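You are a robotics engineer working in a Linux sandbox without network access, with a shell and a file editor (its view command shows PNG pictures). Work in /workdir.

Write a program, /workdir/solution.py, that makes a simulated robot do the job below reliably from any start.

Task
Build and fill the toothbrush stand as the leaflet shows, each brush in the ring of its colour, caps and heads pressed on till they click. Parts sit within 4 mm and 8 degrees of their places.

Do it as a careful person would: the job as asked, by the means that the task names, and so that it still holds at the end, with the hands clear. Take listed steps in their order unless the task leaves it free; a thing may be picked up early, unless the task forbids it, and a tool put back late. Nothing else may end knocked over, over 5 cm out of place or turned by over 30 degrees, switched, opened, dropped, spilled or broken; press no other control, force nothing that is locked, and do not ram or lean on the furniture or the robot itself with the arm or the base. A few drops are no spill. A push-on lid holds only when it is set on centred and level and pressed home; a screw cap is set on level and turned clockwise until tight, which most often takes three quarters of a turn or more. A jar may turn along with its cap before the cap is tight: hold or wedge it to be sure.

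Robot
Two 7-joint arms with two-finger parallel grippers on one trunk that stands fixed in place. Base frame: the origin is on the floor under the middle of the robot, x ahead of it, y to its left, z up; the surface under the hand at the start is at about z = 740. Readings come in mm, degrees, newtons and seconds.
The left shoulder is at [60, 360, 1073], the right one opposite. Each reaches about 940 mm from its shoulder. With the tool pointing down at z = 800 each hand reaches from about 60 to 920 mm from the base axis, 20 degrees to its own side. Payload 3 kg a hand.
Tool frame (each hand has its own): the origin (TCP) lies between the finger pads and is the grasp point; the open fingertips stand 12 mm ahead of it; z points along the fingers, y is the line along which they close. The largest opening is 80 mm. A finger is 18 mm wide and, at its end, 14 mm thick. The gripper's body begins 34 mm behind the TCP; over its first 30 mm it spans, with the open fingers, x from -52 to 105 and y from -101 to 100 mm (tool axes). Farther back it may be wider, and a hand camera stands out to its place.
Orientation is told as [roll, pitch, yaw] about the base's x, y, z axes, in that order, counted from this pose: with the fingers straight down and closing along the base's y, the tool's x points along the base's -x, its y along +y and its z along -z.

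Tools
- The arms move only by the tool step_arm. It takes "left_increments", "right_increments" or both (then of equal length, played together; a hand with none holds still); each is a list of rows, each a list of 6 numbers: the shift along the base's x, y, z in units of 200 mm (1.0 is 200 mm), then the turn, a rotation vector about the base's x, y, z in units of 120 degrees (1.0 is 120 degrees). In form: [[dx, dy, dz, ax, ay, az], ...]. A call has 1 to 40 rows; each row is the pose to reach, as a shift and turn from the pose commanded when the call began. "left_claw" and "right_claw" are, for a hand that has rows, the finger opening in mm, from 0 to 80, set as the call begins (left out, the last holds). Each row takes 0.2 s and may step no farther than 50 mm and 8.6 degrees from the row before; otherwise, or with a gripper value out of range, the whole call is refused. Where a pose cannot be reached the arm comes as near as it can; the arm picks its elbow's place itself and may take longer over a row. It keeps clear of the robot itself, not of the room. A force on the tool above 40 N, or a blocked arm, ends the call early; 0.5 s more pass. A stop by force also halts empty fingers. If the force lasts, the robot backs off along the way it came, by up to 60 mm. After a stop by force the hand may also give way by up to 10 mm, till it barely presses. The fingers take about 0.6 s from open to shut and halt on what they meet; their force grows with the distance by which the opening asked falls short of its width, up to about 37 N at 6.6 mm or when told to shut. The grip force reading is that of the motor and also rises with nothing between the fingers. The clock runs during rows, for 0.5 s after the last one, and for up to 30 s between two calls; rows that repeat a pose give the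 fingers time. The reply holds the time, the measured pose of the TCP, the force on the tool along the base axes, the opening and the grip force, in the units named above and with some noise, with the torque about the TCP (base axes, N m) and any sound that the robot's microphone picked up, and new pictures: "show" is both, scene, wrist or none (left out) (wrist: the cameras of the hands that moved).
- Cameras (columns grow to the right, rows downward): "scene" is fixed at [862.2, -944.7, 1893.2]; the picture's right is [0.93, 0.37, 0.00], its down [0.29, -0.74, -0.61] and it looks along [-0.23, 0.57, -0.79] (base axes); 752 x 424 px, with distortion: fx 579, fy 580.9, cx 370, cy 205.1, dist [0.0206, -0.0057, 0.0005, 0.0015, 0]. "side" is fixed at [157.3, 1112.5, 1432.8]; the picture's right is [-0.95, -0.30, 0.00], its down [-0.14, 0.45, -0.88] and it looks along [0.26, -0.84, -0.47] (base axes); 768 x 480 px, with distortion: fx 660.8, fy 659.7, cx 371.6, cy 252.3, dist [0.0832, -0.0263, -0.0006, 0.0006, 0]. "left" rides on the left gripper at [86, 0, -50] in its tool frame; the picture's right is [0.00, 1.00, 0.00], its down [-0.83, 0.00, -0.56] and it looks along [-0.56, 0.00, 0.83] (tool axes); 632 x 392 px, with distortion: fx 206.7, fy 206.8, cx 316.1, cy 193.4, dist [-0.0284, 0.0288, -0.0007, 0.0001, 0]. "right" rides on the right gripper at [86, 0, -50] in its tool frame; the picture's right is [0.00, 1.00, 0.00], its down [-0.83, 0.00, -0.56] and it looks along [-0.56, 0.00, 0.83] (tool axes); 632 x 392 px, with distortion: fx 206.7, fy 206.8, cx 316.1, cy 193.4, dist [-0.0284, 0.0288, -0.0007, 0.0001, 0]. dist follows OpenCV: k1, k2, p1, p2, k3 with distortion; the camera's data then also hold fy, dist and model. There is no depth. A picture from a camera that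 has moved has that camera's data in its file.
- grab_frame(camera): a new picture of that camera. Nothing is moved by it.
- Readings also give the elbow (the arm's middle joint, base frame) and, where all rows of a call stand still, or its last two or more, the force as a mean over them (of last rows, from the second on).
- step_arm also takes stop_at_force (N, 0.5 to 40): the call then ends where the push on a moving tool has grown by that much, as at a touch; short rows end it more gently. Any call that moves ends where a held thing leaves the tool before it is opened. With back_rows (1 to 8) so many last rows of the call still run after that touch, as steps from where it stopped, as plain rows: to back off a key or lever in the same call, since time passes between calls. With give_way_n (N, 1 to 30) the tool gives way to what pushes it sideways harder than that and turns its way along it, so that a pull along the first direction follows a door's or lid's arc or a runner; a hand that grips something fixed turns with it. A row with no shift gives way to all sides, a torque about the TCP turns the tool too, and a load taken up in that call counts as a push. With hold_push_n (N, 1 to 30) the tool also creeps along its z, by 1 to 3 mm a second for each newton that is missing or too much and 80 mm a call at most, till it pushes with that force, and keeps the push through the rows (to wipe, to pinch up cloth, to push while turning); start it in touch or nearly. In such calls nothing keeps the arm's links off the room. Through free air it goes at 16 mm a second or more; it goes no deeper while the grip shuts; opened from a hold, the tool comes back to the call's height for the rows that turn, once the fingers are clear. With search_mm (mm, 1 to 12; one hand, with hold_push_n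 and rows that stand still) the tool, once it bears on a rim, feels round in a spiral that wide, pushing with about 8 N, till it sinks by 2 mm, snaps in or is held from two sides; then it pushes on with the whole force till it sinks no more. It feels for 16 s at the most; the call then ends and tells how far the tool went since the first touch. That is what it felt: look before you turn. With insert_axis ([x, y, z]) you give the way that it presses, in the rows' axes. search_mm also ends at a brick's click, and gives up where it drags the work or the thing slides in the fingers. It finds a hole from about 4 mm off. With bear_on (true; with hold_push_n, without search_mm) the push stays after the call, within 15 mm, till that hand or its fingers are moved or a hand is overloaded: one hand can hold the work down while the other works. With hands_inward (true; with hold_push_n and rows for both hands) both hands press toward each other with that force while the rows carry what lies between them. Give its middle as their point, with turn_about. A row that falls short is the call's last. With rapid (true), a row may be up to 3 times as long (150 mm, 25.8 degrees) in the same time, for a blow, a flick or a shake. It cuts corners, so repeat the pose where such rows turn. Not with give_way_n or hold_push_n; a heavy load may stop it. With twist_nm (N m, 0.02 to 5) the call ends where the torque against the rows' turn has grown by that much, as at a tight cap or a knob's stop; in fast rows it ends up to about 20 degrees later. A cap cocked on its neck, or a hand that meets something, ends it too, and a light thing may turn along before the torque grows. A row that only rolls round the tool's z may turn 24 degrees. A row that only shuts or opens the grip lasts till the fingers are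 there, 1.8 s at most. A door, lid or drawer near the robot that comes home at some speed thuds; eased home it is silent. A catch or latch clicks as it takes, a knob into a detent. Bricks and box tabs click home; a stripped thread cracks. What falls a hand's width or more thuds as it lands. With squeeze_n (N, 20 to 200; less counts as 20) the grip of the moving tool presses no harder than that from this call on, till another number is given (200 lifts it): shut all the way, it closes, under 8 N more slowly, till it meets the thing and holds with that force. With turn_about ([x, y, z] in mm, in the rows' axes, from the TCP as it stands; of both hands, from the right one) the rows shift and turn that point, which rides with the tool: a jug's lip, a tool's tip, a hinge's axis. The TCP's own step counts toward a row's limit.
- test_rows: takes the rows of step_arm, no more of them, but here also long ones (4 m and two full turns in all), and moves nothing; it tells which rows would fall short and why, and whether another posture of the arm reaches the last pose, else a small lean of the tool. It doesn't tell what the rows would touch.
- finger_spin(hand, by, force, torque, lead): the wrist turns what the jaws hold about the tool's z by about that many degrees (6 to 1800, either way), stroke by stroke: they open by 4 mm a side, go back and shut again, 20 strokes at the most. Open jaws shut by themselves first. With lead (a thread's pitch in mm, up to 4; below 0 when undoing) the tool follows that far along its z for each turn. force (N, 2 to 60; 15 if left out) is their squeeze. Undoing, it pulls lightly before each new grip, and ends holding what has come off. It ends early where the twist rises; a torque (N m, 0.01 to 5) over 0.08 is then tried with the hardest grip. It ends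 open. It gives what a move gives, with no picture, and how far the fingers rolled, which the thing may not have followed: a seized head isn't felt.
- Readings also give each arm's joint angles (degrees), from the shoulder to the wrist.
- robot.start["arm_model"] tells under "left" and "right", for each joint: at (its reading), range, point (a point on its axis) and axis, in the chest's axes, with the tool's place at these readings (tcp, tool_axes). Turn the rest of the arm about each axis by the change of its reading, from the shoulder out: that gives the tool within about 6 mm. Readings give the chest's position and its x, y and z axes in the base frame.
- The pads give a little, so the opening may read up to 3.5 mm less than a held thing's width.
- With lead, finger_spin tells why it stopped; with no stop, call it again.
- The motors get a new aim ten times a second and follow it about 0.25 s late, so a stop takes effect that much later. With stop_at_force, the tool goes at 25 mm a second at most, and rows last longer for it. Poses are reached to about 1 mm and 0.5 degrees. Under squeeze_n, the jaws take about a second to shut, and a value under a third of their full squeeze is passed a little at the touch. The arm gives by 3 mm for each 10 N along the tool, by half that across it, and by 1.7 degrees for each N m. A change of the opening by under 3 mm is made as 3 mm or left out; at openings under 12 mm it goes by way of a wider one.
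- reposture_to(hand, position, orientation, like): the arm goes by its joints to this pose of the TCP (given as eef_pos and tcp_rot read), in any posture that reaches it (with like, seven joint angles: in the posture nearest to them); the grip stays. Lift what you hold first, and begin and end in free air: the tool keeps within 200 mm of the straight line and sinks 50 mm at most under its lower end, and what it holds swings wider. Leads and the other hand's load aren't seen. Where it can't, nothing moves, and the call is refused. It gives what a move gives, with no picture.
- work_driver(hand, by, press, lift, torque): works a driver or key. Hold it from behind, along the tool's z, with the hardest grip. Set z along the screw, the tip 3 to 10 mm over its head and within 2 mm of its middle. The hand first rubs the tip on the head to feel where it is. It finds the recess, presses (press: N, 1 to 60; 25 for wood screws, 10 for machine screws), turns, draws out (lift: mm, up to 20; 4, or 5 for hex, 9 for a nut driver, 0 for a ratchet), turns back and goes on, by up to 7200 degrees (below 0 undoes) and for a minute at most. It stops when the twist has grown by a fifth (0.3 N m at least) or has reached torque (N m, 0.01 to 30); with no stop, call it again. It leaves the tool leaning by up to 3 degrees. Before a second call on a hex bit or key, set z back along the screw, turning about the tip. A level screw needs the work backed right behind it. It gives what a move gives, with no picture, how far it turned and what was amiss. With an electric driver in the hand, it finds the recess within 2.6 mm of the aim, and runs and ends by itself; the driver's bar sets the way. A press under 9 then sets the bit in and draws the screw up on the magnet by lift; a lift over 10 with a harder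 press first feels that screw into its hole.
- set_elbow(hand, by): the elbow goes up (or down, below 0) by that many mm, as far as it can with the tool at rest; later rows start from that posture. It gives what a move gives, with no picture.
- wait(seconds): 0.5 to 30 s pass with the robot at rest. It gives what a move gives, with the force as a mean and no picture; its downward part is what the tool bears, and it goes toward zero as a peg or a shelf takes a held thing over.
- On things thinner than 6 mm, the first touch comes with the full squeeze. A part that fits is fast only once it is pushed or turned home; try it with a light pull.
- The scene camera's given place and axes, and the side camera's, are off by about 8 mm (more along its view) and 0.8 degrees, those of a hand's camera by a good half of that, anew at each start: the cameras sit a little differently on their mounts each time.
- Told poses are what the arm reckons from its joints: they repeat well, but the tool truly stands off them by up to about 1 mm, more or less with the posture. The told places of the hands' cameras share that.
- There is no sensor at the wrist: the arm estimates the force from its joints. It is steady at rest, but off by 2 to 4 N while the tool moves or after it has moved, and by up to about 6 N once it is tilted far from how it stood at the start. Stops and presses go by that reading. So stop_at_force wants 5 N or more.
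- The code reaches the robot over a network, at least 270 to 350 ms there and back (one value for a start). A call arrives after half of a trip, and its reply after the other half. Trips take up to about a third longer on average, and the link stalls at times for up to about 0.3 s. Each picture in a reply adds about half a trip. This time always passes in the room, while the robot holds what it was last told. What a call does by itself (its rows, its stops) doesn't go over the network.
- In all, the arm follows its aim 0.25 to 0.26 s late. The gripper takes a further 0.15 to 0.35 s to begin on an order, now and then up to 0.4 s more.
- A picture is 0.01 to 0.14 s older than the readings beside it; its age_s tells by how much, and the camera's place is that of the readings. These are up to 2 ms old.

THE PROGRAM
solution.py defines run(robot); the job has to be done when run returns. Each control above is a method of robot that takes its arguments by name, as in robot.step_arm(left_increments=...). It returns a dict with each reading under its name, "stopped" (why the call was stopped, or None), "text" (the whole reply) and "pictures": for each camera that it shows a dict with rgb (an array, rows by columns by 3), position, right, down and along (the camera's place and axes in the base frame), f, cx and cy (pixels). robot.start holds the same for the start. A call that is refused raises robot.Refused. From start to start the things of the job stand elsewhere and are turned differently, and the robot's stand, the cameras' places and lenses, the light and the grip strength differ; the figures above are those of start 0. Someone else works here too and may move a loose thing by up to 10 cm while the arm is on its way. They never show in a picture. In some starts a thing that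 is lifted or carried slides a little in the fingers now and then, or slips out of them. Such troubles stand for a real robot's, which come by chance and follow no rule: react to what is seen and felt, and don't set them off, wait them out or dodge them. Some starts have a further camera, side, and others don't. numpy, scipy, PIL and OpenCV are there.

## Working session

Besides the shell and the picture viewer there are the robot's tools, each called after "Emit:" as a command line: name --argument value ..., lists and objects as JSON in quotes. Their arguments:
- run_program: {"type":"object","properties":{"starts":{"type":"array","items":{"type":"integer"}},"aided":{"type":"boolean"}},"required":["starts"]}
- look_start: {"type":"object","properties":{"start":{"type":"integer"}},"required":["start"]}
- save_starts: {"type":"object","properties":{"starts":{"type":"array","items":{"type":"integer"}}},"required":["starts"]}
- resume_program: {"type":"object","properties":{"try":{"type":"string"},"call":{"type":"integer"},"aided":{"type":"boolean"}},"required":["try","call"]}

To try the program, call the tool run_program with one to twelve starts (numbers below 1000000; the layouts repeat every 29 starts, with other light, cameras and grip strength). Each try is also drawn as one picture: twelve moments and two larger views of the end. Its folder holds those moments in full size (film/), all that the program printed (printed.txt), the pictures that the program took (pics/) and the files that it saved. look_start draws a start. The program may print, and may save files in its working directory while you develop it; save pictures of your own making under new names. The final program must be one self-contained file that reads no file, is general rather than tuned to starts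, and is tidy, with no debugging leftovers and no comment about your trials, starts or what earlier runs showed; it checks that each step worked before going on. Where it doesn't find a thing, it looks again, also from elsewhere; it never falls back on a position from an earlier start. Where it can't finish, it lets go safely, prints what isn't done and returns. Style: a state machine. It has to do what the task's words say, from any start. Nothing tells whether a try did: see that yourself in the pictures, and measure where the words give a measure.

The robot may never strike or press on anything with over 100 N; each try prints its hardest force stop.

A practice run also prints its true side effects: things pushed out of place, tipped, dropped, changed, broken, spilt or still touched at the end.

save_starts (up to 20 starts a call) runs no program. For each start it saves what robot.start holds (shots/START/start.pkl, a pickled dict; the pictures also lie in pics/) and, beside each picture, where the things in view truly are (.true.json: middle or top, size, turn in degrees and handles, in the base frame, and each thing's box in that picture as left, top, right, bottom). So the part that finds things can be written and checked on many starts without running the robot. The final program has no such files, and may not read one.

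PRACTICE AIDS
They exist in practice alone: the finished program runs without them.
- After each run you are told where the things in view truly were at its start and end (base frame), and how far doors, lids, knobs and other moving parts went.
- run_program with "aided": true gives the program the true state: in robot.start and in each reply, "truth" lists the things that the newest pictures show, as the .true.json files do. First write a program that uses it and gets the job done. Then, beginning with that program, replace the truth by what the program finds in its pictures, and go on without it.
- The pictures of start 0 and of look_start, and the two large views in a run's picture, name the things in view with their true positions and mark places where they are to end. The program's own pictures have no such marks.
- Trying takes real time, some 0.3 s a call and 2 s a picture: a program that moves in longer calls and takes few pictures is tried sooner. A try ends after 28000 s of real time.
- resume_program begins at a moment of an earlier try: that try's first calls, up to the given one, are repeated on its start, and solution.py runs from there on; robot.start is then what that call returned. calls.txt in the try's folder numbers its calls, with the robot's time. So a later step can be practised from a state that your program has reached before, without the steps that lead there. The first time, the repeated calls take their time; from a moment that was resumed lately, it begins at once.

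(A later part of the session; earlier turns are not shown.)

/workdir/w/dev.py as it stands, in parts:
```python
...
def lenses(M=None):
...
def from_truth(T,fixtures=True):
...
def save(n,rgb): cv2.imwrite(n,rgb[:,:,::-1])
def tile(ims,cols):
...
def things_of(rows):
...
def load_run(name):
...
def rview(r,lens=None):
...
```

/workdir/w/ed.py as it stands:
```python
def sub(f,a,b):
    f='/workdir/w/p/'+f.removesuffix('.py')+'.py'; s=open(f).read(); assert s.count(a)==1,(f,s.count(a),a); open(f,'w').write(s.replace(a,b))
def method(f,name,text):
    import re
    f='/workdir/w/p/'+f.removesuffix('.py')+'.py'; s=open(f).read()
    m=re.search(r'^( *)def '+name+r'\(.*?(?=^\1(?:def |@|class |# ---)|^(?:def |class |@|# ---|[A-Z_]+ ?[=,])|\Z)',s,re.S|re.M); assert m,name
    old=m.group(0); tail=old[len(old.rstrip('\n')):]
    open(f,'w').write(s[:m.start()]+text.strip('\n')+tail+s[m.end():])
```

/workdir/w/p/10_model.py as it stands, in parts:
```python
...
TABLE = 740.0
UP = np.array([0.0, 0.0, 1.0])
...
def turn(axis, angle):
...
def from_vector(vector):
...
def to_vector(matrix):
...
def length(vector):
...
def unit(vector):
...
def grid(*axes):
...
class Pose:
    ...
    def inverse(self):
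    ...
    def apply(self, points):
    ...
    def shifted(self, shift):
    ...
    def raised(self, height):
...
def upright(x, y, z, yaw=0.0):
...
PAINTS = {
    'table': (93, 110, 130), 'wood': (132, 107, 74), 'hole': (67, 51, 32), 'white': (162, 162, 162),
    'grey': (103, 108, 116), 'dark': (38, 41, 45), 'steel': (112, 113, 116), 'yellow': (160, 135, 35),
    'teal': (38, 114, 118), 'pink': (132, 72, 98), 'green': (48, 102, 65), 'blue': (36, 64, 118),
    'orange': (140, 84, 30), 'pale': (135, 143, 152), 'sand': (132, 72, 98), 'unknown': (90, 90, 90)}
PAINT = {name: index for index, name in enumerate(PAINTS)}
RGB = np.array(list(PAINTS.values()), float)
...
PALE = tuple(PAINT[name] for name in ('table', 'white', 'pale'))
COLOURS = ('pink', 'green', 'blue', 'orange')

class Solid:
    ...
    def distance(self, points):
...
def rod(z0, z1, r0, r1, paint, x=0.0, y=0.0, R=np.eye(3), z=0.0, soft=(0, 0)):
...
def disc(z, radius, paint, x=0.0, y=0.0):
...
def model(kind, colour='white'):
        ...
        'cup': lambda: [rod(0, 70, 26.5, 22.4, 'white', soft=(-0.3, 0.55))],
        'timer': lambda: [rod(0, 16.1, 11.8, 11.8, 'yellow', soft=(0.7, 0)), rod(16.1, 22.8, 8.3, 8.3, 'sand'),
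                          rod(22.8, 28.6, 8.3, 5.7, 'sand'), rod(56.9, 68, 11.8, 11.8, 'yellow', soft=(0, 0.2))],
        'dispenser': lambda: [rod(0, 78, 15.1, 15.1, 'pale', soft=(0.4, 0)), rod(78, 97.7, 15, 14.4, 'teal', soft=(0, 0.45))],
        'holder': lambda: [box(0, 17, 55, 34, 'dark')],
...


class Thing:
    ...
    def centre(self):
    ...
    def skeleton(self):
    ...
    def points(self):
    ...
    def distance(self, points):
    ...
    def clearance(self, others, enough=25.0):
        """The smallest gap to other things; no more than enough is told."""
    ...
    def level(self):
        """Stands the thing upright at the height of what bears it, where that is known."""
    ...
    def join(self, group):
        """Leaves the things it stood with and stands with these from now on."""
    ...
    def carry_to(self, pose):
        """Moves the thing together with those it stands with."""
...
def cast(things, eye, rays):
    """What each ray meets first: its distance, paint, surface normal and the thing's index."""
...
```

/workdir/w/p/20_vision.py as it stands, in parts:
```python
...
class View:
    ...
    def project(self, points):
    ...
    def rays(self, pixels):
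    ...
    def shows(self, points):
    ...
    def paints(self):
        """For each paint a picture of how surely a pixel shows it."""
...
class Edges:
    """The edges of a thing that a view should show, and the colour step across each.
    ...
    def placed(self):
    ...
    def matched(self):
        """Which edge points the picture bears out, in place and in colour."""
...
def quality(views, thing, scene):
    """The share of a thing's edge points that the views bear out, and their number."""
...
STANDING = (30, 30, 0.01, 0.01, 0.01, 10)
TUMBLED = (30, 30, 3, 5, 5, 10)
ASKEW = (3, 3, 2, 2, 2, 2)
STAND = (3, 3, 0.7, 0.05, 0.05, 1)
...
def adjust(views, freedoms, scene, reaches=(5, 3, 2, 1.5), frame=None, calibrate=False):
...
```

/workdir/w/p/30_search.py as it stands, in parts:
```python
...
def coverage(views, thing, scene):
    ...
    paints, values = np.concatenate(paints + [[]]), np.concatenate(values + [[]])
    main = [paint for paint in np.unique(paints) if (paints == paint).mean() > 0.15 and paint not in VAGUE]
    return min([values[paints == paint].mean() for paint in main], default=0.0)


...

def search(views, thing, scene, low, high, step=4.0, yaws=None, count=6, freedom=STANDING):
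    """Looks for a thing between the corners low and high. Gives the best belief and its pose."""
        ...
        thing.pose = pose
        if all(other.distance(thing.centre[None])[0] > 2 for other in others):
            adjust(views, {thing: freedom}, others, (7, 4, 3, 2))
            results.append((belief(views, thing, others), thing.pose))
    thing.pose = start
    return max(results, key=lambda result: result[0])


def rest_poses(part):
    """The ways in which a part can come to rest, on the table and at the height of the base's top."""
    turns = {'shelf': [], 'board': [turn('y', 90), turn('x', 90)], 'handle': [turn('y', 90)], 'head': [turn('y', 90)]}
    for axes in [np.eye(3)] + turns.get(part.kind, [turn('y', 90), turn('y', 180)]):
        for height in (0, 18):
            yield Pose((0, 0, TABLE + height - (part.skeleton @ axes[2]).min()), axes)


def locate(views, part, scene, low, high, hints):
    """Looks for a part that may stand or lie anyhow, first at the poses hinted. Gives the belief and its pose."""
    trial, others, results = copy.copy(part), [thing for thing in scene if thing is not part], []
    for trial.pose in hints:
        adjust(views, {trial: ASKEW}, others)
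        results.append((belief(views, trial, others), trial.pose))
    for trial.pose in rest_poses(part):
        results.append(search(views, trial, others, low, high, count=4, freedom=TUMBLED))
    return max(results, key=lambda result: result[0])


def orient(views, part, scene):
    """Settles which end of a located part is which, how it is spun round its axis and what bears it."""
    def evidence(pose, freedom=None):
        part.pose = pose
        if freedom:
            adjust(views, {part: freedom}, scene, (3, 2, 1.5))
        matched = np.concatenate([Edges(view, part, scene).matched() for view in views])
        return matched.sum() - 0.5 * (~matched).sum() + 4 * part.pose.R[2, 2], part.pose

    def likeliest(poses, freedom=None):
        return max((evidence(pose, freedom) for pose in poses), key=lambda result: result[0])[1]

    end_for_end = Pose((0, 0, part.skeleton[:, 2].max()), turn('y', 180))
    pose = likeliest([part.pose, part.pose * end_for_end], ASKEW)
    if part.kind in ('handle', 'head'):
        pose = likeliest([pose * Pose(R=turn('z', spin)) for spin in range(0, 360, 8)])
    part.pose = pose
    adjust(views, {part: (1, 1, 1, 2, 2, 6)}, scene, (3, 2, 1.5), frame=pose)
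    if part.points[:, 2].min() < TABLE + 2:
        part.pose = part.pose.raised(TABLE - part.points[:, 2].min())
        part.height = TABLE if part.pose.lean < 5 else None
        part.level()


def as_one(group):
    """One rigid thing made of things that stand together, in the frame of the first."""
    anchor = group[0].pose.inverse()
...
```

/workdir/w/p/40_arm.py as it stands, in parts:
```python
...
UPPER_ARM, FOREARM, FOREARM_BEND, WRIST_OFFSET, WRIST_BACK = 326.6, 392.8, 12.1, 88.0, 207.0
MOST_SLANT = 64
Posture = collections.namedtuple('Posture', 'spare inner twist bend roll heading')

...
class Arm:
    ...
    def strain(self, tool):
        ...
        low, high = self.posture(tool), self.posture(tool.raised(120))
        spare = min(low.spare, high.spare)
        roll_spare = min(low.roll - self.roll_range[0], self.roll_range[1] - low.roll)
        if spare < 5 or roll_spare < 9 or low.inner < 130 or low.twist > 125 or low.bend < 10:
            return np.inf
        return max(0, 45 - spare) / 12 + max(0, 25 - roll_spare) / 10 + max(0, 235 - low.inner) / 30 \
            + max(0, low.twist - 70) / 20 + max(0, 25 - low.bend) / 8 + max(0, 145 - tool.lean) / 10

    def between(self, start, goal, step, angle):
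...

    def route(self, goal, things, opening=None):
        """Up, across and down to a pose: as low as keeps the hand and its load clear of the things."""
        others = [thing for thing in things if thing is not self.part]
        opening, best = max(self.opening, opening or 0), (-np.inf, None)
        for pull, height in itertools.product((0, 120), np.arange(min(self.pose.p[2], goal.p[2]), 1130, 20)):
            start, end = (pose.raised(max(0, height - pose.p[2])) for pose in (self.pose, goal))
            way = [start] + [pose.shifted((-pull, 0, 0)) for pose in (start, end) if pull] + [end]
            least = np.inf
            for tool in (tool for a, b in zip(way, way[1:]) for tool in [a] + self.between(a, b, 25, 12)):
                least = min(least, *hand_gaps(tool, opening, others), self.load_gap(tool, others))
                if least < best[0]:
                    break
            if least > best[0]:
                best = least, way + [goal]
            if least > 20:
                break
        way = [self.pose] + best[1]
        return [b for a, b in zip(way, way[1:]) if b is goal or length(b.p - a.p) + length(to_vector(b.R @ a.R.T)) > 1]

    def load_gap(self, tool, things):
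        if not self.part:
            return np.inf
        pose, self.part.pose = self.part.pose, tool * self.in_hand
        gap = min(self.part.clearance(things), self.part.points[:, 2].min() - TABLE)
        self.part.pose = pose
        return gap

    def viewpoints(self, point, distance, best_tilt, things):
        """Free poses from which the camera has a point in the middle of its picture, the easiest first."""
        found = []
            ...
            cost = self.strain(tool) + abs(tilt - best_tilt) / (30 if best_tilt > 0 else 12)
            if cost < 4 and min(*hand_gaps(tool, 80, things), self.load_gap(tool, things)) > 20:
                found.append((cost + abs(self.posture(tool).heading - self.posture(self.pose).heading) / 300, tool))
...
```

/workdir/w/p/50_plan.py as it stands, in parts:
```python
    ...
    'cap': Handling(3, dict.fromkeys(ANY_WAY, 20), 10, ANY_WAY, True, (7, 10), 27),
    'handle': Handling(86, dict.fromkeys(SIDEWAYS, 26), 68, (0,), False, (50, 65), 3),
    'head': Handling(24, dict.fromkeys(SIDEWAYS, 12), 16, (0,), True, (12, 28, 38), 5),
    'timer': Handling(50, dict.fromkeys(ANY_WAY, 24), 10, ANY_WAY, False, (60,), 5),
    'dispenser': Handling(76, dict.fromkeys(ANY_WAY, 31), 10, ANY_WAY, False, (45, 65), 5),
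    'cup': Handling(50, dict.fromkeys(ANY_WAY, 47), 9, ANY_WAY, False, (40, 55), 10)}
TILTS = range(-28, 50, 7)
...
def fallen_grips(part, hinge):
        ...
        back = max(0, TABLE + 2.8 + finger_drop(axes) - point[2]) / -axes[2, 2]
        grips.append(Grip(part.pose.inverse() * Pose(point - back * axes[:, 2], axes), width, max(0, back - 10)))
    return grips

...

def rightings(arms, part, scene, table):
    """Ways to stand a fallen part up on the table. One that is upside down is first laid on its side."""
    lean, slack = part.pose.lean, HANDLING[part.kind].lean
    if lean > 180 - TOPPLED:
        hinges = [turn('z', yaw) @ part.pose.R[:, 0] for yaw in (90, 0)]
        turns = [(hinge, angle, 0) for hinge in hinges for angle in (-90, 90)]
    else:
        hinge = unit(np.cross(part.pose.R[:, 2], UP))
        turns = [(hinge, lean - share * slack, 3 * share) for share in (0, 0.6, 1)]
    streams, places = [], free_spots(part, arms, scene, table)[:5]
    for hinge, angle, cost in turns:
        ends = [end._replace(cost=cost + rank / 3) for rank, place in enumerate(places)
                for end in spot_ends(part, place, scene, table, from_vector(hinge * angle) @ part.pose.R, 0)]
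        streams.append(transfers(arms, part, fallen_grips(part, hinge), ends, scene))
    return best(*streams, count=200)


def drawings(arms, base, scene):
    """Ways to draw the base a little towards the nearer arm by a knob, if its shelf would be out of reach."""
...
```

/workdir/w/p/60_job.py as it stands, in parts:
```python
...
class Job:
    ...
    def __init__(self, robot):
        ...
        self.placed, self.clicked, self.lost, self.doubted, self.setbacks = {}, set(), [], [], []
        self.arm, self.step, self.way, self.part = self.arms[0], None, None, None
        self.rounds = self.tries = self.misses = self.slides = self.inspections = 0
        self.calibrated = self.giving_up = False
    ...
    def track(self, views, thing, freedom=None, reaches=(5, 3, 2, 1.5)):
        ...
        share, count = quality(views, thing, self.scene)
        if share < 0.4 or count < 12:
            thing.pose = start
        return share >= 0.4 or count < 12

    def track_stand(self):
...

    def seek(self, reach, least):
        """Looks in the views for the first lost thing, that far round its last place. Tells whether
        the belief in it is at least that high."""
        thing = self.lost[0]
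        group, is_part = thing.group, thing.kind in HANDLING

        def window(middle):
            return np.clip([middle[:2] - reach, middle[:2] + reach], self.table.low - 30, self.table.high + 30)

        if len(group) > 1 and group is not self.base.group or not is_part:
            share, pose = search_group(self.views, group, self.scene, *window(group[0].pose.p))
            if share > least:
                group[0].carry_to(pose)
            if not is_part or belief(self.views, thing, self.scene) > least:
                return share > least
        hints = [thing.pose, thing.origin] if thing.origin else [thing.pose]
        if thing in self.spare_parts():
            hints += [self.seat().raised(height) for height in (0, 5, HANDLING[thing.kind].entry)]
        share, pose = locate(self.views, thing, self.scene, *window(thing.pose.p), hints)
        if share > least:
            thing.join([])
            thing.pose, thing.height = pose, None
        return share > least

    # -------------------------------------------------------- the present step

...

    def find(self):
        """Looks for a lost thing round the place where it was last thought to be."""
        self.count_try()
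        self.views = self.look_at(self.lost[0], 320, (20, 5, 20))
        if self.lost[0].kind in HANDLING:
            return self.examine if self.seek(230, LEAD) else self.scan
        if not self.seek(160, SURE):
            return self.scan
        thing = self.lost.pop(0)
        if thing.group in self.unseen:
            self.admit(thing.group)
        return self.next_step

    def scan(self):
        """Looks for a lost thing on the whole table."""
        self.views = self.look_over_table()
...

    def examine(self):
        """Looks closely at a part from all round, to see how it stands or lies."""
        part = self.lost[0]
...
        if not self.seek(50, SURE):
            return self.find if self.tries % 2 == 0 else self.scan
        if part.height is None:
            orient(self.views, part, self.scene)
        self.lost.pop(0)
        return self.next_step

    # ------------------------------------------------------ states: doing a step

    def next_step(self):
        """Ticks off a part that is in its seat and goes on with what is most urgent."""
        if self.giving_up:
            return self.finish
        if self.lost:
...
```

```bash
cd /workdir/w; python3 - <<'E'
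from ed import *
sub('10_model',"rod(0, 78, 15.1, 15.1, 'pale', soft=(0.4, 0))","rod(0, 78, 15.1, 15.1, 'white', soft=(0.4, 0))")
sub('10_model',"PALE = tuple(PAINT[name] for name in ('table', 'white', 'pale'))\n","PALE = (PAINT['table'], PAINT['white'])\n")
sub('40_arm','''        spare = min(low.spare, high.spare)
''','''        spare, folded = sorted((low.spare, high.spare))
''')
sub('40_arm',"if spare < 5 or roll_spare < 9 or","if spare < 5 or folded > 490 or roll_spare < 9 or")
sub('40_arm',"        return max(0, 45 - spare) / 12 + max(0, 25 - roll_spare) / 10 + max(0, 235 - low.inner) / 30 \\\n            + max(0, low.twist - 70) / 20",
 "        return max(0, 45 - spare) / 12 + max(0, folded - 460) / 15 + max(0, 25 - roll_spare) / 10 \\\n            + max(0, 235 - low.inner) / 30 + max(0, low.twist - 70) / 20")
sub('40_arm'," + max(0, 25 - low.bend) / 8 + max(0, 145 - tool.lean) / 10"," \\\n            + max(0, 25 - low.bend) / 8 + max(0, 145 - tool.lean) / 10")
method('40_arm','route','''
    def route(self, goal, things, opening=None):
        """Up, across and down to a pose: as low as keeps the hand and its load clear of the things."""
        others = [thing for thing in things if thing is not self.part]
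        opening, best = max(self.opening, opening or 0), (-np.inf, None)
        for pull, height in itertools.product((0, 120), np.arange(min(self.pose.p[2], goal.p[2]), 1130, 20)):
            start, end = (pose.raised(max(0, height - pose.p[2])) for pose in (self.pose, goal))
            way = [start] + [pose.shifted((-pull, 0, 0)) for pose in (start, end) if pull] + [end]
            least = np.inf
            for tool in (tool for a, b in zip(way, way[1:]) for tool in [a] + self.between(a, b, 25, 12)):
                least = min(least, self.gap(tool, opening, others))
                if least < best[0]:
                    break
            if least > best[0]:
                best = least, way + [goal]
            if least > CLEARANCE:
                break
        way = [self.pose] + (self.late_rise(*best[1][:2], others) + best[1][1:] if self.part else best[1])
        return [b for a, b in zip(way, way[1:]) if b is goal or length(b.p - a.p) + length(to_vector(b.R @ a.R.T)) > 1]

    def late_rise(self, start, end, things):
        """The first poses of a way across from start to end, lowered while nothing is under the load."""
        line, best = [start] + self.between(start, end, 25, 12), (0, [start])
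        for drop in np.arange(20, start.p[2] - self.pose.p[2], 20):
            clear = list(itertools.takewhile(lambda tool: self.gap(tool.raised(-drop), self.opening, things) > CLEARANCE, line))
            if len(clear) > 3 and drop * (len(clear) - 2) > best[0]:
                best = drop * (len(clear) - 2), [start.raised(-drop), clear[-2].raised(-drop), clear[-2]]
        return best[1]
''')
method('40_arm','load_gap','''
    def gap(self, tool, opening, things):
        """How far the hand and its load would stay from the things and the table."""
        gaps = hand_gaps(tool, opening, things)
        if self.part:
            load = copy.copy(self.part)
            load.pose = tool * self.in_hand
            gaps += [load.clearance(things), load.points[:, 2].min() - TABLE]
        return min(gaps)
''')
sub('40_arm',"min(*hand_gaps(tool, 80, things), self.load_gap(tool, things)) > 20","self.gap(tool, 80, things) > CLEARANCE")
sub('40_arm',"MOST_SLANT = 64\n","MOST_SLANT, CLEARANCE = 64, 20\n")
# planning
sub('50_plan',"False, (50, 65), 3)","False, (50, 65, 85, 35), 3)")
sub('50_plan',"False, (60,), 5)","False, (60, 8), 5)")
sub('50_plan',"False, (45, 65), 5)","False, (45, 65, 86, 25), 5)")
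sub('50_plan',"False, (40, 55), 10)","False, (40, 55, 20), 10)")
sub('50_plan','''        grips.append(Grip(part.pose.inverse() * Pose(point - back * axes[:, 2], axes), width, max(0, back - 10)))
''','''        tool = Pose(point - back * axes[:, 2], axes)
        if hand_gaps(tool, 80, [part])[0] > 0.5:
            grips.append(Grip(part.pose.inverse() * tool, width, max(0, back - 10) + handling.holds.index(height) / 3))
''')
method('50_plan','rightings','''
def rightings(arms, part, scene, table):
    """Ways to stand a fallen part up on the table. One that is upside down is first laid on its side;
    one that lies where the hand cannot turn it is first laid elsewhere."""
    lean, slack = part.pose.lean, HANDLING[part.kind].lean
    if lean > 180 - TOPPLED:
        hinges = [turn('z', yaw) @ part.pose.R[:, 0] for yaw in (90, 0)]
        turns = [(hinge, angle, 0) for hinge in hinges for angle in (-90, 90)] + [(hinge, 0, 18) for hinge in hinges]
    else:
        hinge = unit(np.cross(part.pose.R[:, 2], UP))
        turns = [(hinge, lean - share * slack, 3 * share) for share in (0, 0.6, 1)] + [(hinge, lean - 90, 18)]
    ways, places = [], [place for place in free_spots(part, arms, scene, table) if length(place - part.centre) > 60][:5]
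    for hinge, angle, cost in turns:
        ends = [end._replace(cost=cost + rank / 3) for rank, place in enumerate(places)
                for end in spot_ends(part, place, scene, table, from_vector(hinge * angle) @ part.pose.R, 0)]
        ways += best(transfers(arms, part, fallen_grips(part, hinge), ends, scene), count=25)
    return ways
''')
# search
sub('30_search','''        if all(other.distance(thing.centre[None])[0] > 2 for other in others):
            adjust(views, {thing: freedom}, others, (7, 4, 3, 2))
            results.append((belief(views, thing, others), thing.pose))
''','''        results.append(fitted_belief(views, thing, others, freedom))
''')
sub('30_search','''def search(views''','''def fitted_belief(views, thing, others, freedom):
    """Fits a thing to the views. Gives its pose and the belief in it: none if it floats or lies inside another."""
    adjust(views, {thing: freedom}, others, (7, 4, 3, 2))
    floats = min(thing.points[:, 2].min() - TABLE, thing.clearance(others)) > 6
    inside = any(other.distance(thing.centre[None])[0] < 2 for other in others)
    return 0.0 if floats or inside else belief(views, thing, others), thing.pose


def search(views''')
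sub('30_search',"on the table and at the height of the base's top.","at the heights of the table, the base's top and the shelf's.")
sub('30_search',"for height in (0, 18):","for height in (0, 18, 76):")
method('30_search','locate','''
def locate(views, part, scene, low, high, hints):
    """Looks for a part that may stand, lie or lean anyhow, first at the poses hinted. Gives the belief and its pose."""
    trial, others, results = copy.copy(part), [thing for thing in scene if thing is not part], []
    for trial.pose in hints:
        results.append(fitted_belief(views, trial, others, ASKEW))
    for trial.pose in rest_poses(part):
        results.append(search(views, trial, others, low, high, count=4, freedom=TUMBLED))
    share, pose = max(results, key=lambda result: result[0])
    for start, yaw in itertools.product([pose] + hints[:2], range(0, 360, 45)) if share < 0.7 else ():
        pivot = start.apply(part.middle if start.lean > 45 else (0, 0, 8))
        trial.pose = Pose(pivot, from_vector(18 * turn('z', yaw)[:, 0])) * start.shifted(-pivot)
        results.append(fitted_belief(views, trial, others, LEANING))
    return max(results, key=lambda result: result[0])
''')
sub('20_vision',"ASKEW = (3","LEANING = (6, 6, 6, 8, 8, 8)\nASKEW = (3")
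sub('30_search',"return matched.sum() - 0.5 * (~matched).sum() + 4 * part.pose.R[2, 2], part.pose","return matched.sum() - 0.5 * (~matched).sum() + 0.03 * len(matched) * part.pose.R[2, 2], part.pose")
# job
method('60_job','seek','''
    def seek(self, reach, least):
        """Looks in the views for the first lost thing, that far round its last place. Gives the belief
        in what it finds, and moves the thing there if that is at least so high."""
        thing = self.lost[0]
        group, is_part = thing.group, thing.kind in HANDLING

        def window(middle):
            return np.clip([middle[:2] - reach, middle[:2] + reach], self.table.low - 30, self.table.high + 30)

        if len(group) > 1 and group is not self.base.group or not is_part:
            share, pose = search_group(self.views, group, self.scene, *window(group[0].pose.p))
            if share > (SURE if is_part else least):
                group[0].carry_to(pose)
            if not is_part or belief(self.views, thing, self.scene) > 0.6:
                return share
        hints = [thing.pose, thing.origin] if thing.origin else [thing.pose]
        if thing in self.spare_parts():
            hints += [self.seat().raised(height) for height in (0, 5, HANDLING[thing.kind].entry)]
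        share, pose = locate(self.views, thing, self.scene, *window(thing.centre), hints)
        if share > least:
            thing.join([])
            thing.pose, thing.height = pose, None
        return share
''')
method('60_job','find','''
    def find(self):
        """Looks for a lost thing round the place where it was last thought to be."""
        thing = self.lost[0]
        self.count_try()
        self.views = self.look_at(thing, 320, (20, 5, 20))
        if thing.kind in HANDLING:
            self.trails.setdefault(thing, thing.pose)
            return self.examine if self.seek(230, LEAD) > LEAD else self.scan
        if self.seek(160, SURE) <= SURE:
            return self.scan
        if self.lost.pop(0).group in self.unseen:
            self.admit(thing.group)
        return self.next_step
''')
method('60_job','examine','''
    def examine(self):
        """Looks closely at a part from all round, to see how it stands or lies."""
        part = self.lost[0]
        self.views = self.look_at(part, 200, (5, -12, 20, -12))
        share = self.seek(50 + part.radius, LEAD)
        if share > LEAD and part.height is None:
            orient(self.views, part, self.scene)
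            share = max(share, belief(self.views, part, self.scene))
        if share <= SURE:
            if self.tries % 3 == 2:
                return self.scan
            part.pose = self.trails.get(part, part.pose) if self.tries % 3 == 0 else part.pose
            return self.find
        self.trails.pop(self.lost.pop(0), None)
        return self.next_step
''')
sub('60_job',"        self.arm, self.step, self.way, self.part = self.arms[0], None, None, None\n","        self.arm, self.step, self.way, self.part, self.trails = self.arms[0], None, None, None, {}\n")
sub('60_job','''        if share < 0.4 or count < 12:
            thing.pose = start
        return share >= 0.4 or count < 12
''','''        seen = share >= 0.4 or share >= 0.25 and coverage(views, thing, self.scene) > 0.8
        if not seen or count < 12:
            thing.pose = start
        return seen or count < 12
''')
E
cat > t17.py <<'E'
# offline: locate + orient on the find / examine views of runs
from dev import *
for a in sys.argv[1:]:
    run,kind,ns=a.split(':'); R=load_run(run); ns=list(map(int,ns.split('-'))); rs=[r for n,r in R.items() if ns[0]<=n<=ns[1]]
    V=[rview(r) for r in rs]; S=things_of(rs[0]['scene']); c=np.mean([v.eye+v.camera.R[:,2]*(200 if rs[0]['state']=='examine' else 320) for v in V],0)
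    t=min([t for t in S if t.kind==kind],key=lambda t:length(t.centre-c)); reach=50+t.radius if rs[0]['state']=='examine' else 230; t0=time.time()
    share,t.pose=locate(V,t,S,t.centre[:2]-reach,t.centre[:2]+reach,[t.pose]); orient(V,t,S)
    print(a,len(V),t,'%.2f'%share,'b%.2f'%belief(V,t,S),t.pose.p,t.pose.R[:,2],'yaw %.0f'%t.pose.yaw,'%.0fs'%(time.time()-t0))
E
python3 t17.py 019_start146:dispenser:345-350 019_start146:dispenser:351-359 019_start145:head:280-286 019_start145:head:287-294 019_start147:handle:198-203 019_start148:dispenser:362-367 019_start147:cup:430-435 019_start150:cap:100-105 019_start150:cap:206-214 019_start150:cap:239-246 019_start146:timer:304-313
```

```text
019_start146:dispenser:345-350 3 dispenser 0.94 b0.92 [ 610.94 -171.69  774.85] [ 0.    1.   -0.03] yaw 90 2s
019_start146:dispenser:351-359 4 dispenser 0.87 b0.85 [ 610.72 -171.37  774.33] [ 0.    1.   -0.01] yaw 72 2s
019_start145:head:280-286 3 blue head 0.83 b0.78 [ 583.94 -346.85  753.73] [ 0.34 -0.14  0.93] yaw -69 3s
019_start145:head:287-294 4 blue head 0.68 b0.79 [ 583.92 -346.41  752.84] [ 0.34 -0.15  0.93] yaw -71 3s
019_start147:handle:198-203 3 blue handle 0.77 b0.80 [ 487.43 -190.21  815.61] [-0.  0.  1.] yaw -99 2s
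019_start148:dispenser:362-367 3 dispenser 0.97 b0.96 [526.59 -53.45 755.07] [ 0.38 -0.92  0.01] yaw -66 2s
019_start147:cup:430-435 3 cup 0.90 b0.85 [740.2   37.11 740.  ] [0. 0. 1.] yaw 4 1s
019_start150:cap:100-105 3 cap 0.51 b0.11 [361.71 -87.88 743.22] [0.12 0.32 0.94] yaw -2 1s
019_start150:cap:206-214 3 cap 0.46 b0.29 [360.53 707.02 743.59] [-0.31  0.21  0.93] yaw -0 1s
019_start150:cap:239-246 3 cap 0.46 b0.42 [370.93 524.24 750.27] [-1.   -0.03 -0.01] yaw 163 1s
019_start146:timer:304-313 4 timer 0.58 b0.54 [490.28 -15.69 740.  ] [0. 0. 1.] yaw 176 2s
```

```bash
cd /workdir/w; python3 - <<'E'
from ed import *
sub('60_job',"            share = max(share, belief(self.views, part, self.scene))\n","            share = belief(self.views, part, self.scene)\n")
E
cat > t18.py <<'E'
# offline survey on the first views of runs
from dev import *
import dev
for run in sys.argv[1:]:
    R=load_run(run); L=lenses(); j=Job.__new__(Job); j.unseen=expected_groups(); j.base=j.unseen[0][0]; j.scene=[]; j.rounds=9
    rs=[r for r in R.values() if r['state']=='survey']; j.views=[rview(r,L[r['hand']]) for r in rs]
    T={}
    for r in rs:
        for t in r['truth'] or (): T[(t['name'],tuple(t['centre']))]=t
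    shares=[]; sg=dev.search_group
    def rec(v,g,*a):
        r=sg(v,g,*a); shares.append(f'{g[0].kind[:4]}{r[0]:.2f}'); return r
    dev.search_group=rec; j.identify(); dev.search_group=sg
    err=[min(length(s.pose.p[:2]-t.pose.p[:2]) for s in j.scene if (s.kind,s.colour)==(t.kind,t.colour)) if any((s.kind,s.colour)==(t.kind,t.colour) for s in j.scene) else 999 for t in from_truth(list(T.values()),False)]
    print(run,' '.join(shares[3:]),'max err %.1f'%max(err or [0]),flush=True)
E
(python3 t18.py 018_start1{23,35,36,40,44} 019_start14{5,6,7,8,9} 019_start150 > o1.txt &) ; timeout 560 python3 t10.py $(seq 0 28) > o2.txt; cat o1.txt o2.txt
```

```text
018_start123 base0.99 rest0.89 hold0.93 leaf0.99 rack0.86 cup0.97 cup0.94 disp0.48 time0.72 cap0.96 cap0.93 max err 1.7
018_start135 base0.99 rest0.84 hold0.79 leaf0.98 rack0.88 cup0.97 cup0.95 disp0.56 time0.71 cap0.98 cap0.96 max err 1.7
018_start136 base0.99 rest0.86 hold0.84 leaf0.96 rack0.87 cup0.97 cup0.95 disp0.48 time0.72 cap0.97 cap0.95 max err 1.4
018_start140 base0.99 rest0.87 hold0.92 leaf0.98 rack0.84 cup0.98 cup0.96 disp0.66 time0.49 cap0.95 cap0.89 max err 1.0
018_start144 base0.99 rest0.88 hold0.80 leaf0.98 rack0.83 cup0.97 cup0.96 disp0.37 time0.53 cap0.97 cap0.94 max err 999.0
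019_start145 base0.99 rest0.87 hold0.92 leaf0.91 rack0.85 cup0.97 cup0.92 disp0.30 time0.54 cap0.97 cap0.82 max err 999.0
019_start146 base0.99 rest0.84 hold0.92 leaf0.97 rack0.83 cup0.98 cup0.97 disp0.42 time0.47 cap0.96 cap0.96 max err 999.0
019_start147 base0.98 rest0.83 hold0.91 leaf0.98 rack0.81 cup0.95 cup0.94 disp0.39 time0.51 cap0.96 cap0.94 max err 999.0
019_start148 base0.98 rest0.87 hold0.89 leaf0.99 rack0.84 cup0.96 cup0.95 disp0.61 time0.64 cap0.98 cap0.95 max err 1.5
019_start149 base0.99 rest0.83 hold0.94 leaf0.98 rack0.88 cup0.97 cup0.95 disp0.52 time0.55 cap0.96 cap0.94 max err 1.1
019_start150 base0.99 rest0.80 hold0.90 leaf0.99 rack0.86 cup0.96 cup0.92 disp0.50 time0.69 cap0.98 cap0.98 max err 1.9
0  boR1 boL1 shL1 caL7 caL4 haR1 haR1 haR1 haR1 heR3 heR3 heR3 heR2 tiL4 diR2 cuL2 cuL2 17
1  boR0 boL0 shL3 caR4 caL4 haR1 haR1 haR1 haR1 heR3 heR3 heR2 heR2 tiR4 diR2 cuR2 cuL2 18
2  boL0 boL1 shL0 caR4 caL6 haR1 haR1 haR1 haR1 heR4 heR2 heR1 heR3 tiR5 diR1 cuL2 cuL2 17
3  boR1 boR2 shL1 caL4 caL6 haR1 haR1 haR1 haR1 heR3 heR3 heR2 heR3 tiR4 diL1 cuL1 cuL3 18
4  boR1 boL1 shL0 caR4 caR6 haR1 haR1 haR1 haR1 heR3 heR3 heR4 heR3 tiR4 diL1 cuL1 cuL2 19
5  boR1 boL1 shL0 caL4 caL5 haR1 haR1 haR1 haR4 heR3 heR2 heR5 heR6 tiR3 diR1 cuR2 cuL2 16
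6  boR1 boL1 shL5 caR5 caL5 haR1 haR1 haR1 haR1 heR3 heR3 heR5 heR3 tiL3 diR1 cuL1 cuL2 17
7  boL11 boR10 shL37 caL9 caR7 ha*R13 ha*R13 haR5 haR4 heR12 heR6 heR6 heR5 tiR3 diR1 cuL2 cuR2 29
8  boL0 boL4 shL3 caR5 caR5 haR1 haR1 haR1 haR1 heR3 heR2 heR1 heR2 tiR3 diR1 cuL2 cuL2 16
9  boR1 boR1 shL0 caR5 caL6 haR1 haR1 haR1 haR1 heR3 heR2 heR1 heR2 tiR4 diR3 cuL2 cuL5 17
10  boR1 boR2 shL1 caL5 caR7 haR1 haR1 haR1 haR1 heR3 heR2 heR2 heR2 tiR4 diR1 cuL2 cuL2 17
11  boL2 boR1 shL1 caR5 caL6 haR1 haR2 haR1 haR1 heR4 heR2 heR2 heR2 tiR3 diR1 cuL3 cuR2 18
12  boL1 boL1 shL0 caR5 caL6 haR1 haR1 haR1 haR1 heR3 heR2 heR1 heR2 tiR3 diL1 cuR2 cuL2 18
13  boR4 boL0 shL0 caR6 caR4 haR1 haR1 haR1 haR1 heR3 heR2 heR2 heR2 tiL4 diL1 cuL5 cuL1 19
14  boR1 boL2 shL0 caR5 caL5 haR1 haR1 haR1 haR1 heR3 heR2 heR1 heR2 tiR4 diR3 cuL2 cuR3 19
15  boL0 boR1 shL7 caL5 caR6 haR1 haR1 haR1 haR1 heR3 heR2 heR1 heR2 tiR3 diR1 cuR2 cuR2 16
16  boR1 boL1 shL0 caL5 caR7 haR1 haR1 haR1 haR1 heR3 heR2 heR2 heR2 tiR3 diR1 cuL2 cuL2 18
17  boL0 boL4 shL0 caL5 caR5 haR2 haR1 haR1 haR1 heR3 heR2 heR1 heR2 tiR3 diR1 cuL2 cuL2 16
18  boL0 boL1 shL0 caL5 caL5 haR1 haR1 haR1 haR1 heR3 heR3 heR2 heR2 tiR5 diL1 cuL2 cuL3 20
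19  boR5 boR1 sh*L10 caL7 caR5 haR3 haR1 haR1 haR1 heR4 heR2 heR1 heR2 tiR3 diR1 cuL1 cuR2 17
20  boL0 boL0 shL1 caR6 caL7 haR1 haR3 haR1 haR3 heR3 heR2 heR2 heR4 ti*R13 diR2 cuR2 cuL4 40
21  boL1 boL1 shL0 caL6 caL8 haR5 haR2 haR1 haR1 heL4 heR3 heL2 heR2 tiR3 diL1 cuL2 cuL2 15
22  boL2 boL4 shL1 caR5 caR8 haR1 haR1 haR1 haR1 heR3 heR2 heR2 heR2 tiL4 diL2 cuR2 cuR4 19
23  boL0 boL0 shL0 caL4 caR5 haR1 haR1 haR1 haR1 heR4 heR2 heR1 heR3 tiL3 diR1 cuL2 cuL2 18
24  boL0 boL1 shL1 caL6 caL19 haR1 haR1 haR1 haR1 heR3 heR2 heR2 heR2 tiR3 diR1 cuL1 cuR2 25
25  boL3 boL1 shL0 caL6 caL6 haR1 haR1 haR1 haR1 heR3 heR2 heR2 heR2 tiL4 diR3 cuL2 cuL2 16
26  boL0 boL0 shL0 caL4 caL5 haR1 haR1 haR1 haR1 heR3 heR2 heR1 heR2 tiR3 diR1 cuL2 cuL2 15
27  boL0 boL3 shL2 caL5 caL6 haR1 haR1 haR1 haR1 heR3 heR2 heR1 heR2 tiL4 diR1 cuL2 cuL3 15
28  boL0 boR8 shL1 caL6 caR8 haR2 haR3 haR1 haR1 heR4 heR2 heR3 heR2 tiR3 diR1 cuL2 cuR2 15
```

```bash
cd /workdir/w; cat > t19.py <<'E'
from dev import *
import dev
for run in sys.argv[1:]:
    R=load_run(run); late=[r for r in R.values() if r['state']=='approach'][0]; S=things_of(late['scene']); M={r['hand']:r['mount'] for r in R.values()}
    L=lenses(M); V=[rview(r,L[r['hand']]) for r in R.values() if r['state']=='survey']; line=run
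    for k in ('dispenser','timer'):
        t=[t for t in S if t.kind==k][0]; adjust(V,{t:STANDING},S)
        line+=f' | {k} q{quality(V,t,S)[0]:.2f} c{coverage(V,t,S):.2f}'
        E=[Edges(v,t,S) for v in V]; z=np.concatenate([e.points[:,2] for e in E]); ok=np.concatenate([e.matched() for e in E])
        bins=[-1,1,15,17,22,24,28,30,56,58,67,70] if k=='timer' else [-1,1,77,79,96,99]
        line+=' '+' '.join(f'{b}:{ok[(z>a)&(z<=b)].sum()}/{((z>a)&(z<=b)).sum()}' for a,b in zip(bins,bins[1:]) if ((z>a)&(z<=b)).sum()>8)
    print(line)
E
python3 t19.py 018_start1{40,44} 019_start14{5,6,7}
```

```text
018_start140 | dispenser q0.88 c0.53 77:380/487 79:251/252 96:93/93 99:194/207 | timer q0.73 c0.50 15:67/69 17:163/265 22:13/33 24:115/195 28:21/22 30:93/134 58:97/117 67:40/45 70:168/179
018_start144 | dispenser q0.93 c0.28 77:337/387 79:209/209 96:80/80 99:188/195 | timer q0.69 c0.54 15:71/73 17:165/307 22:16/37 24:129/243 28:14/14 30:94/133 58:92/97 67:32/32 70:161/178
019_start145 | dispenser q0.92 c0.22 77:253/302 79:163/163 96:56/56 99:137/139 | timer q0.73 c0.52 15:65/65 17:152/229 22:2/24 24:90/182 30:47/82 58:89/91 67:36/36 70:160/162
019_start146 | dispenser q0.86 c0.35 77:156/226 79:124/124 96:48/48 99:116/117 | timer q0.59 c0.55 15:56/90 17:116/312 22:8/42 24:74/240 28:8/10 30:64/98 58:107/117 67:48/48 70:215/218
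019_start147 | dispenser q0.92 c0.31 77:252/294 79:159/159 96:56/56 99:132/138 | timer q0.66 c0.55 15:61/65 17:119/225 22:4/24 24:48/176 30:49/75 58:90/94 67:38/38 70:160/160
```

```bash
cd /workdir/w; python3 - <<'E'
from ed import *
sub('10_model',"rod(0, 78, 15.1, 15.1, 'white', soft=(0.4, 0))","rod(0, 78, 15.1, 15.1, 'pale', soft=(0.4, 0))")
sub('10_model',"rod(0, 16.1, 11.8, 11.8, 'yellow'","rod(0, 16.1, 11.8, 11.8, 'brass'")
sub('10_model',"'sand': (132, 72, 98), 'unknown'","'sand': (132, 72, 98), 'brass': (160, 135, 35),\n    'unknown'")
sub('10_model',"""VAGUE = tuple(PAINT[name] for name in ('pale', 'sand', 'unknown', 'steel', 'hole'))
PALE = (PAINT['table'], PAINT['white'])
""","""# Paints that are of no use in a search, that shade or glass often hide, and that differ little from the table.
VAGUE = tuple(PAINT[name] for name in ('unknown', 'steel', 'hole', 'sand'))
FAINT = VAGUE + (PAINT['pale'], PAINT['brass'])
PALE = tuple(PAINT[name] for name in ('table', 'white', 'pale'))
""")
sub('30_search',"> 0.15 and paint not in VAGUE]","> 0.15 and paint not in FAINT]")
sub('30_search',"""    main = [paint for paint in np.unique(paints) if (paints == paint).mean() > 0.15 and paint not in FAINT]
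""","""    plain = paints[~np.isin(paints, FAINT)]
    main = [paint for paint in np.unique(plain) if (plain == paint).mean() > 0.15]
""")
E
(python3 t18.py 018_start1{23,35,36,40,44} 019_start14{5,6,7,8,9} 019_start150 > o1.txt &) ; python3 t17.py 019_start146:dispenser:345-350 019_start146:dispenser:351-359 019_start145:head:280-286 019_start145:head:287-294 019_start147:handle:198-203 019_start148:dispenser:362-367  019_start146:timer:304-313 019_start146:timer:274-279 019_start145:timer:378-383 019_start145:timer:384-391 018_start136:timer:456-463; sleep 100; cat o1.txt
```

```text
019_start146:dispenser:345-350 3 dispenser 0.92 b0.90 [ 610.96 -171.66  774.69] [ 0.    1.   -0.03] yaw 88 2s
019_start146:dispenser:351-359 4 dispenser 0.85 b0.85 [ 610.71 -171.35  774.36] [ 0.    1.   -0.01] yaw 91 2s
019_start145:head:280-286 3 blue head 0.86 b0.78 [ 583.95 -346.84  753.77] [ 0.33 -0.14  0.93] yaw -68 2s
019_start145:head:287-294 4 blue head 0.67 b0.80 [ 583.91 -346.38  752.87] [ 0.34 -0.15  0.93] yaw -72 3s
019_start147:handle:198-203 3 blue handle 0.77 b0.80 [ 487.43 -190.21  815.61] [-0.  0.  1.] yaw -99 2s
019_start148:dispenser:362-367 3 dispenser 0.97 b0.96 [526.59 -53.44 755.08] [ 0.38 -0.92  0.01] yaw -66 2s
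019_start146:timer:304-313 4 timer 0.63 b0.61 [490.28 -15.69 740.  ] [0. 0. 1.] yaw 176 2s
019_start146:timer:274-279 3 timer 0.82 b0.78 [ 575.13 -369.8   751.74] [ 0.98 -0.18  0.01] yaw -10 2s
019_start145:timer:378-383 2 timer 0.86 b0.84 [ 331.43 -220.48  752.42] [-0.38 -0.92 -0.01] yaw -112 1s
019_start145:timer:384-391 4 timer 0.89 b0.88 [ 331.42 -220.38  751.75] [-0.38 -0.92  0.  ] yaw -113 2s
018_start136:timer:456-463 4 timer 0.51 b0.00 [480.18 174.89 808.26] [-0.02  0.   -1.  ] yaw -19 2s
018_start123 base0.99 rest0.89 hold0.93 leaf0.99 rack0.87 cup0.97 cup0.94 disp0.95 time0.00 cap0.96 cap0.89 max err 999.0
018_start135 base0.99 rest0.84 hold0.79 leaf0.98 rack0.88 cup0.97 cup0.95 disp0.95 time0.82 cap0.98 cap0.96 max err 1.8
018_start136 base0.99 rest0.86 hold0.84 leaf0.96 rack0.88 cup0.97 cup0.95 disp0.95 time0.79 cap0.97 cap0.95 max err 1.4
018_start140 base0.99 rest0.87 hold0.92 leaf0.98 rack0.85 cup0.98 cup0.96 disp0.90 time0.67 cap0.95 cap0.89 max err 1.0
018_start144 base0.99 rest0.88 hold0.80 leaf0.98 rack0.84 cup0.97 cup0.96 disp0.93 time0.70 cap0.97 cap0.94 max err 1.6
019_start145 base0.99 rest0.87 hold0.92 leaf0.91 rack0.86 cup0.97 cup0.92 disp0.92 time0.73 cap0.97 cap0.82 max err 1.6
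019_start146 base0.99 rest0.84 hold0.92 leaf0.97 rack0.84 cup0.98 cup0.97 disp0.83 time0.60 cap0.96 cap0.96 max err 1.4
019_start147 base0.98 rest0.83 hold0.91 leaf0.98 rack0.82 cup0.95 cup0.94 disp0.91 time0.67 cap0.96 cap0.94 max err 1.3
019_start148 base0.98 rest0.87 hold0.89 leaf0.99 rack0.85 cup0.96 cup0.95 disp0.95 time0.75 cap0.98 cap0.95 max err 1.5
```

```bash
cd /workdir/w; cat o1.txt | tail -2; python3 - <<'E'
from dev import *
R=load_run('018_start123'); late=[r for r in R.values() if r['state']=='approach'][0]; S=things_of(late['scene']); M={r['hand']:r['mount'] for r in R.values()}
L=lenses(M); V=[rview(r,L[r['hand']]) for r in R.values() if r['state']=='survey']
t=[t for t in S if t.kind=='timer'][0]; O=[s for s in S if s is not t and s.kind!='cap']; P=t.pose; print(P.p,fitted_belief(V,t,O,STANDING)[0])
t.pose=Pose((0,0,740)); G=template(t); print([(list(PAINTS)[p],len(x)) for p,x in G])
for c in candidates(V,t,O,(300,-700),(1000,700),4.0,[0],6): print(c.p)
pl=Plan(V,P.p[:2]-20,P.p[:2]+20,4.0,60,O)
for g in G: print(list(PAINTS)[g[0]],pl.scores([g],0).max())
print([ (v.shows(P.p[None]+UP*30)[0]) for v in V])
E
```

```text
019_start148 base0.98 rest0.87 hold0.89 leaf0.99 rack0.85 cup0.96 cup0.95 disp0.95 time0.75 cap0.98 cap0.95 max err 1.5
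019_start149 base0.99 rest0.83 hold0.94 leaf0.98 rack0.89 cup0.97 cup0.95 disp0.93 time0.66 cap0.96 cap0.94 max err 1.1
[649.2    3.54 740.  ] 0.8325642715886619
[('table', 40), ('yellow', 40), ('brass', 40)]
[540. 196. 740.]
[644.   0. 740.]
[944.  -8. 740.]
[572.  24. 740.]
[944. -20. 740.]
[940. 132. 740.]
table 0.7971568
yellow 0.7005204
brass 0.093167596
[np.True_, np.False_, np.True_, np.True_, np.True_, np.True_, np.False_, np.True_, np.True_, np.True_]
```

```bash
cd /workdir/w; python3 - <<'E'
from ed import *
sub('10_model',"rod(0, 16.1, 11.8, 11.8, 'brass', soft=(0.7, 0)), rod(16.1, 22.8, 8.3, 8.3, 'sand'),\n                          rod(22.8, 28.6, 8.3, 5.7, 'sand'), rod(56.9",
 "rod(0, 16.1, 11.8, 11.8, 'yellow', soft=(0.7, 0)), disc(16.1, 10.6, 'glass'),\n                          rod(16.1, 22.8, 8.3, 8.3, 'sand'), rod(22.8, 28.6, 8.3, 5.7, 'sand'),\n                          rod(56.9")
sub('10_model',"'brass': (160, 135, 35),","'glass': (160, 135, 35),")
sub('10_model',"""# Paints that are of no use in a search, that shade or glass often hide, and that differ little from the table.
VAGUE = tuple(PAINT[name] for name in ('unknown', 'steel', 'hole', 'sand'))
FAINT = VAGUE + (PAINT['pale'], PAINT['brass'])
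""","""# Paints whose look cannot be relied on, and paints that differ little from each other in shade.
VAGUE = tuple(PAINT[name] for name in ('unknown', 'steel', 'hole', 'sand', 'glass'))
""")
sub('30_search',"plain = paints[~np.isin(paints, FAINT)]","plain = paints[~np.isin(paints, (*VAGUE, PAINT['pale']))]")
sub('30_search',"""        return matched.sum() - 0.5 * (~matched).sum() + 0.03 * len(matched) * part.pose.R[2, 2], part.pose
""","""        bonus = 0.03 * part.pose.R[2, 2] + (min(coverage(views, part, scene), 0.6) if freedom else 0) - 0.6
        return matched.sum() - 0.5 * (~matched).sum() + bonus * len(matched) * bool(freedom), part.pose
""")
method('30_search','orient','''
def orient(views, part, scene):
    """Settles which end of a located part is which, how it is spun round its axis and what bears it."""
    def evidence(pose):
        part.pose = pose
        matched = np.concatenate([Edges(view, part, scene).matched() for view in views])
        return matched.sum() - 0.5 * (~matched).sum(), len(matched)

    def merit(pose):
        score, count = evidence(pose)
        return score + count * (0.03 * pose.R[2, 2] + min(0, coverage(views, part, scene) - 0.6))

    ends = []
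    for part.pose in (part.pose, part.pose * Pose((0, 0, part.skeleton[:, 2].max()), turn('y', 180))):
        adjust(views, {part: ASKEW}, scene, (3, 2, 1.5))
        ends.append(part.pose)
    pose = max(ends, key=merit)
    if part.kind in ('handle', 'head'):
        pose = max((pose * Pose(R=turn('z', spin)) for spin in range(0, 360, 8)), key=evidence)
    part.pose = pose
    adjust(views, {part: (1, 1, 1, 2, 2, 6)}, scene, (3, 2, 1.5), frame=pose)
    if part.points[:, 2].min() < TABLE + 2:
        part.pose = part.pose.raised(TABLE - part.points[:, 2].min())
        part.height = TABLE if part.pose.lean < 5 else None
        part.level()
''')
E
(python3 t18.py 018_start1{23,35,36,40,44} 019_start14{5,6,7} > o1.txt &) ; python3 t17.py 019_start146:dispenser:351-359 019_start145:head:287-294 019_start147:handle:198-203  019_start146:timer:304-313 019_start146:timer:274-279 019_start145:timer:378-383 019_start145:timer:384-391 018_start136:timer:456-463 018_start144:timer:346-351; sleep 110; cat o1.txt
```

```text
019_start146:dispenser:351-359 4 dispenser 0.85 b0.85 [ 610.71 -171.35  774.36] [ 0.    1.   -0.01] yaw 91 2s
019_start145:head:287-294 4 blue head 0.67 b0.80 [ 583.91 -346.38  752.87] [ 0.34 -0.15  0.93] yaw -72 3s
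019_start147:handle:198-203 3 blue handle 0.77 b0.80 [ 487.43 -190.21  815.61] [-0.  0.  1.] yaw -99 2s
019_start146:timer:304-313 4 timer 0.53 b0.52 [490.33 -15.72 740.  ] [0. 0. 1.] yaw 0 3s
019_start146:timer:274-279 3 timer 0.89 b0.88 [ 575.17 -369.71  751.87] [ 0.98 -0.18 -0.  ] yaw -11 2s
019_start145:timer:378-383 2 timer 0.88 b0.84 [ 331.49 -220.53  752.6 ] [-0.38 -0.92 -0.01] yaw -112 1s
019_start145:timer:384-391 4 timer 0.88 b0.87 [ 331.41 -220.38  751.91] [-0.38 -0.92 -0.  ] yaw -113 2s
018_start136:timer:456-463 4 timer 0.64 b0.64 [480.15 174.91 808.26] [-0.02  0.   -1.  ] yaw -16 3s
018_start144:timer:346-351 3 timer 0.63 b0.62 [651.22 -63.87 747.86] [-0.01 -0.    1.  ] yaw -83 3s
018_start123 base0.99 rest0.89 hold0.93 leaf0.99 rack0.87 cup0.97 cup0.94 disp0.95 time0.73 cap0.96 cap0.93 max err 1.7
018_start135 base0.99 rest0.84 hold0.79 leaf0.98 rack0.88 cup0.97 cup0.95 disp0.95 time0.70 cap0.98 cap0.96 max err 1.8
018_start136 base0.99 rest0.86 hold0.84 leaf0.96 rack0.88 cup0.97 cup0.95 disp0.95 time0.74 cap0.97 cap0.95 max err 1.4
018_start140 base0.99 rest0.87 hold0.92 leaf0.98 rack0.85 cup0.98 cup0.96 disp0.90 time0.55 cap0.95 cap0.89 max err 1.0
018_start144 base0.99 rest0.88 hold0.80 leaf0.98 rack0.84 cup0.97 cup0.96 disp0.93 time0.54 cap0.97 cap0.94 max err 1.6
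019_start145 base0.99 rest0.87 hold0.92 leaf0.91 rack0.86 cup0.97 cup0.92 disp0.92 time0.57 cap0.97 cap0.82 max err 1.6
019_start146 base0.99 rest0.84 hold0.92 leaf0.97 rack0.84 cup0.98 cup0.97 disp0.83 time0.48 cap0.96 cap0.96 max err 1.4
019_start147 base0.98 rest0.83 hold0.91 leaf0.98 rack0.82 cup0.95 cup0.94 disp0.91 time0.54 cap0.96 cap0.94 max err 1.3
```

```bash
cd /workdir/w; python3 - <<'E'
from dev import *
ims=[]
for run,ns in (('019_start146',range(304,314)),('018_start136',range(456,464))):
  R=load_run(run); rs=[R[n] for n in ns if n in R]
  for r in rs:
    v=rview(r); S=things_of(r['scene']); t=[t for t in S if t.kind=='timer'][0]; t.pose=upright(*((490.3,-15.7) if '146' in run else (480.2,175)),740)
    u=v.project(t.centre); f=length(t.centre-v.eye)/55; M=np.array([[f,0,100-f*u[0]],[0,f,150-f*u[1]]]); im=cv2.warpAffine(np.clip(v.image*1.35,0,255),M,(200,300),flags=cv2.INTER_CUBIC).clip(0,255).astype(np.uint8)
    px=(grid(np.arange(300),np.arange(200))[:,::-1]-M[:,2])/f; _,p,n,o=cast([t],v.eye,v.rays(px)); mod=(RGB[p]*1.35*(0.64+0.36*np.maximum(n[:,2:],0))).reshape(300,200,3).astype(np.uint8)
    e=Edges(v,t,S)
    for q,ok in zip(e.placed()[1],e.matched()): cv2.circle(mod,tuple(int(x) for x in np.round(M@np.r_[q,1])),1,(0,255,0) if ok else (255,0,0),-1)
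    ims.append(np.vstack([im,mod]))
save('a.png',tile(ims,8))
E
```

```text
(no output)
```

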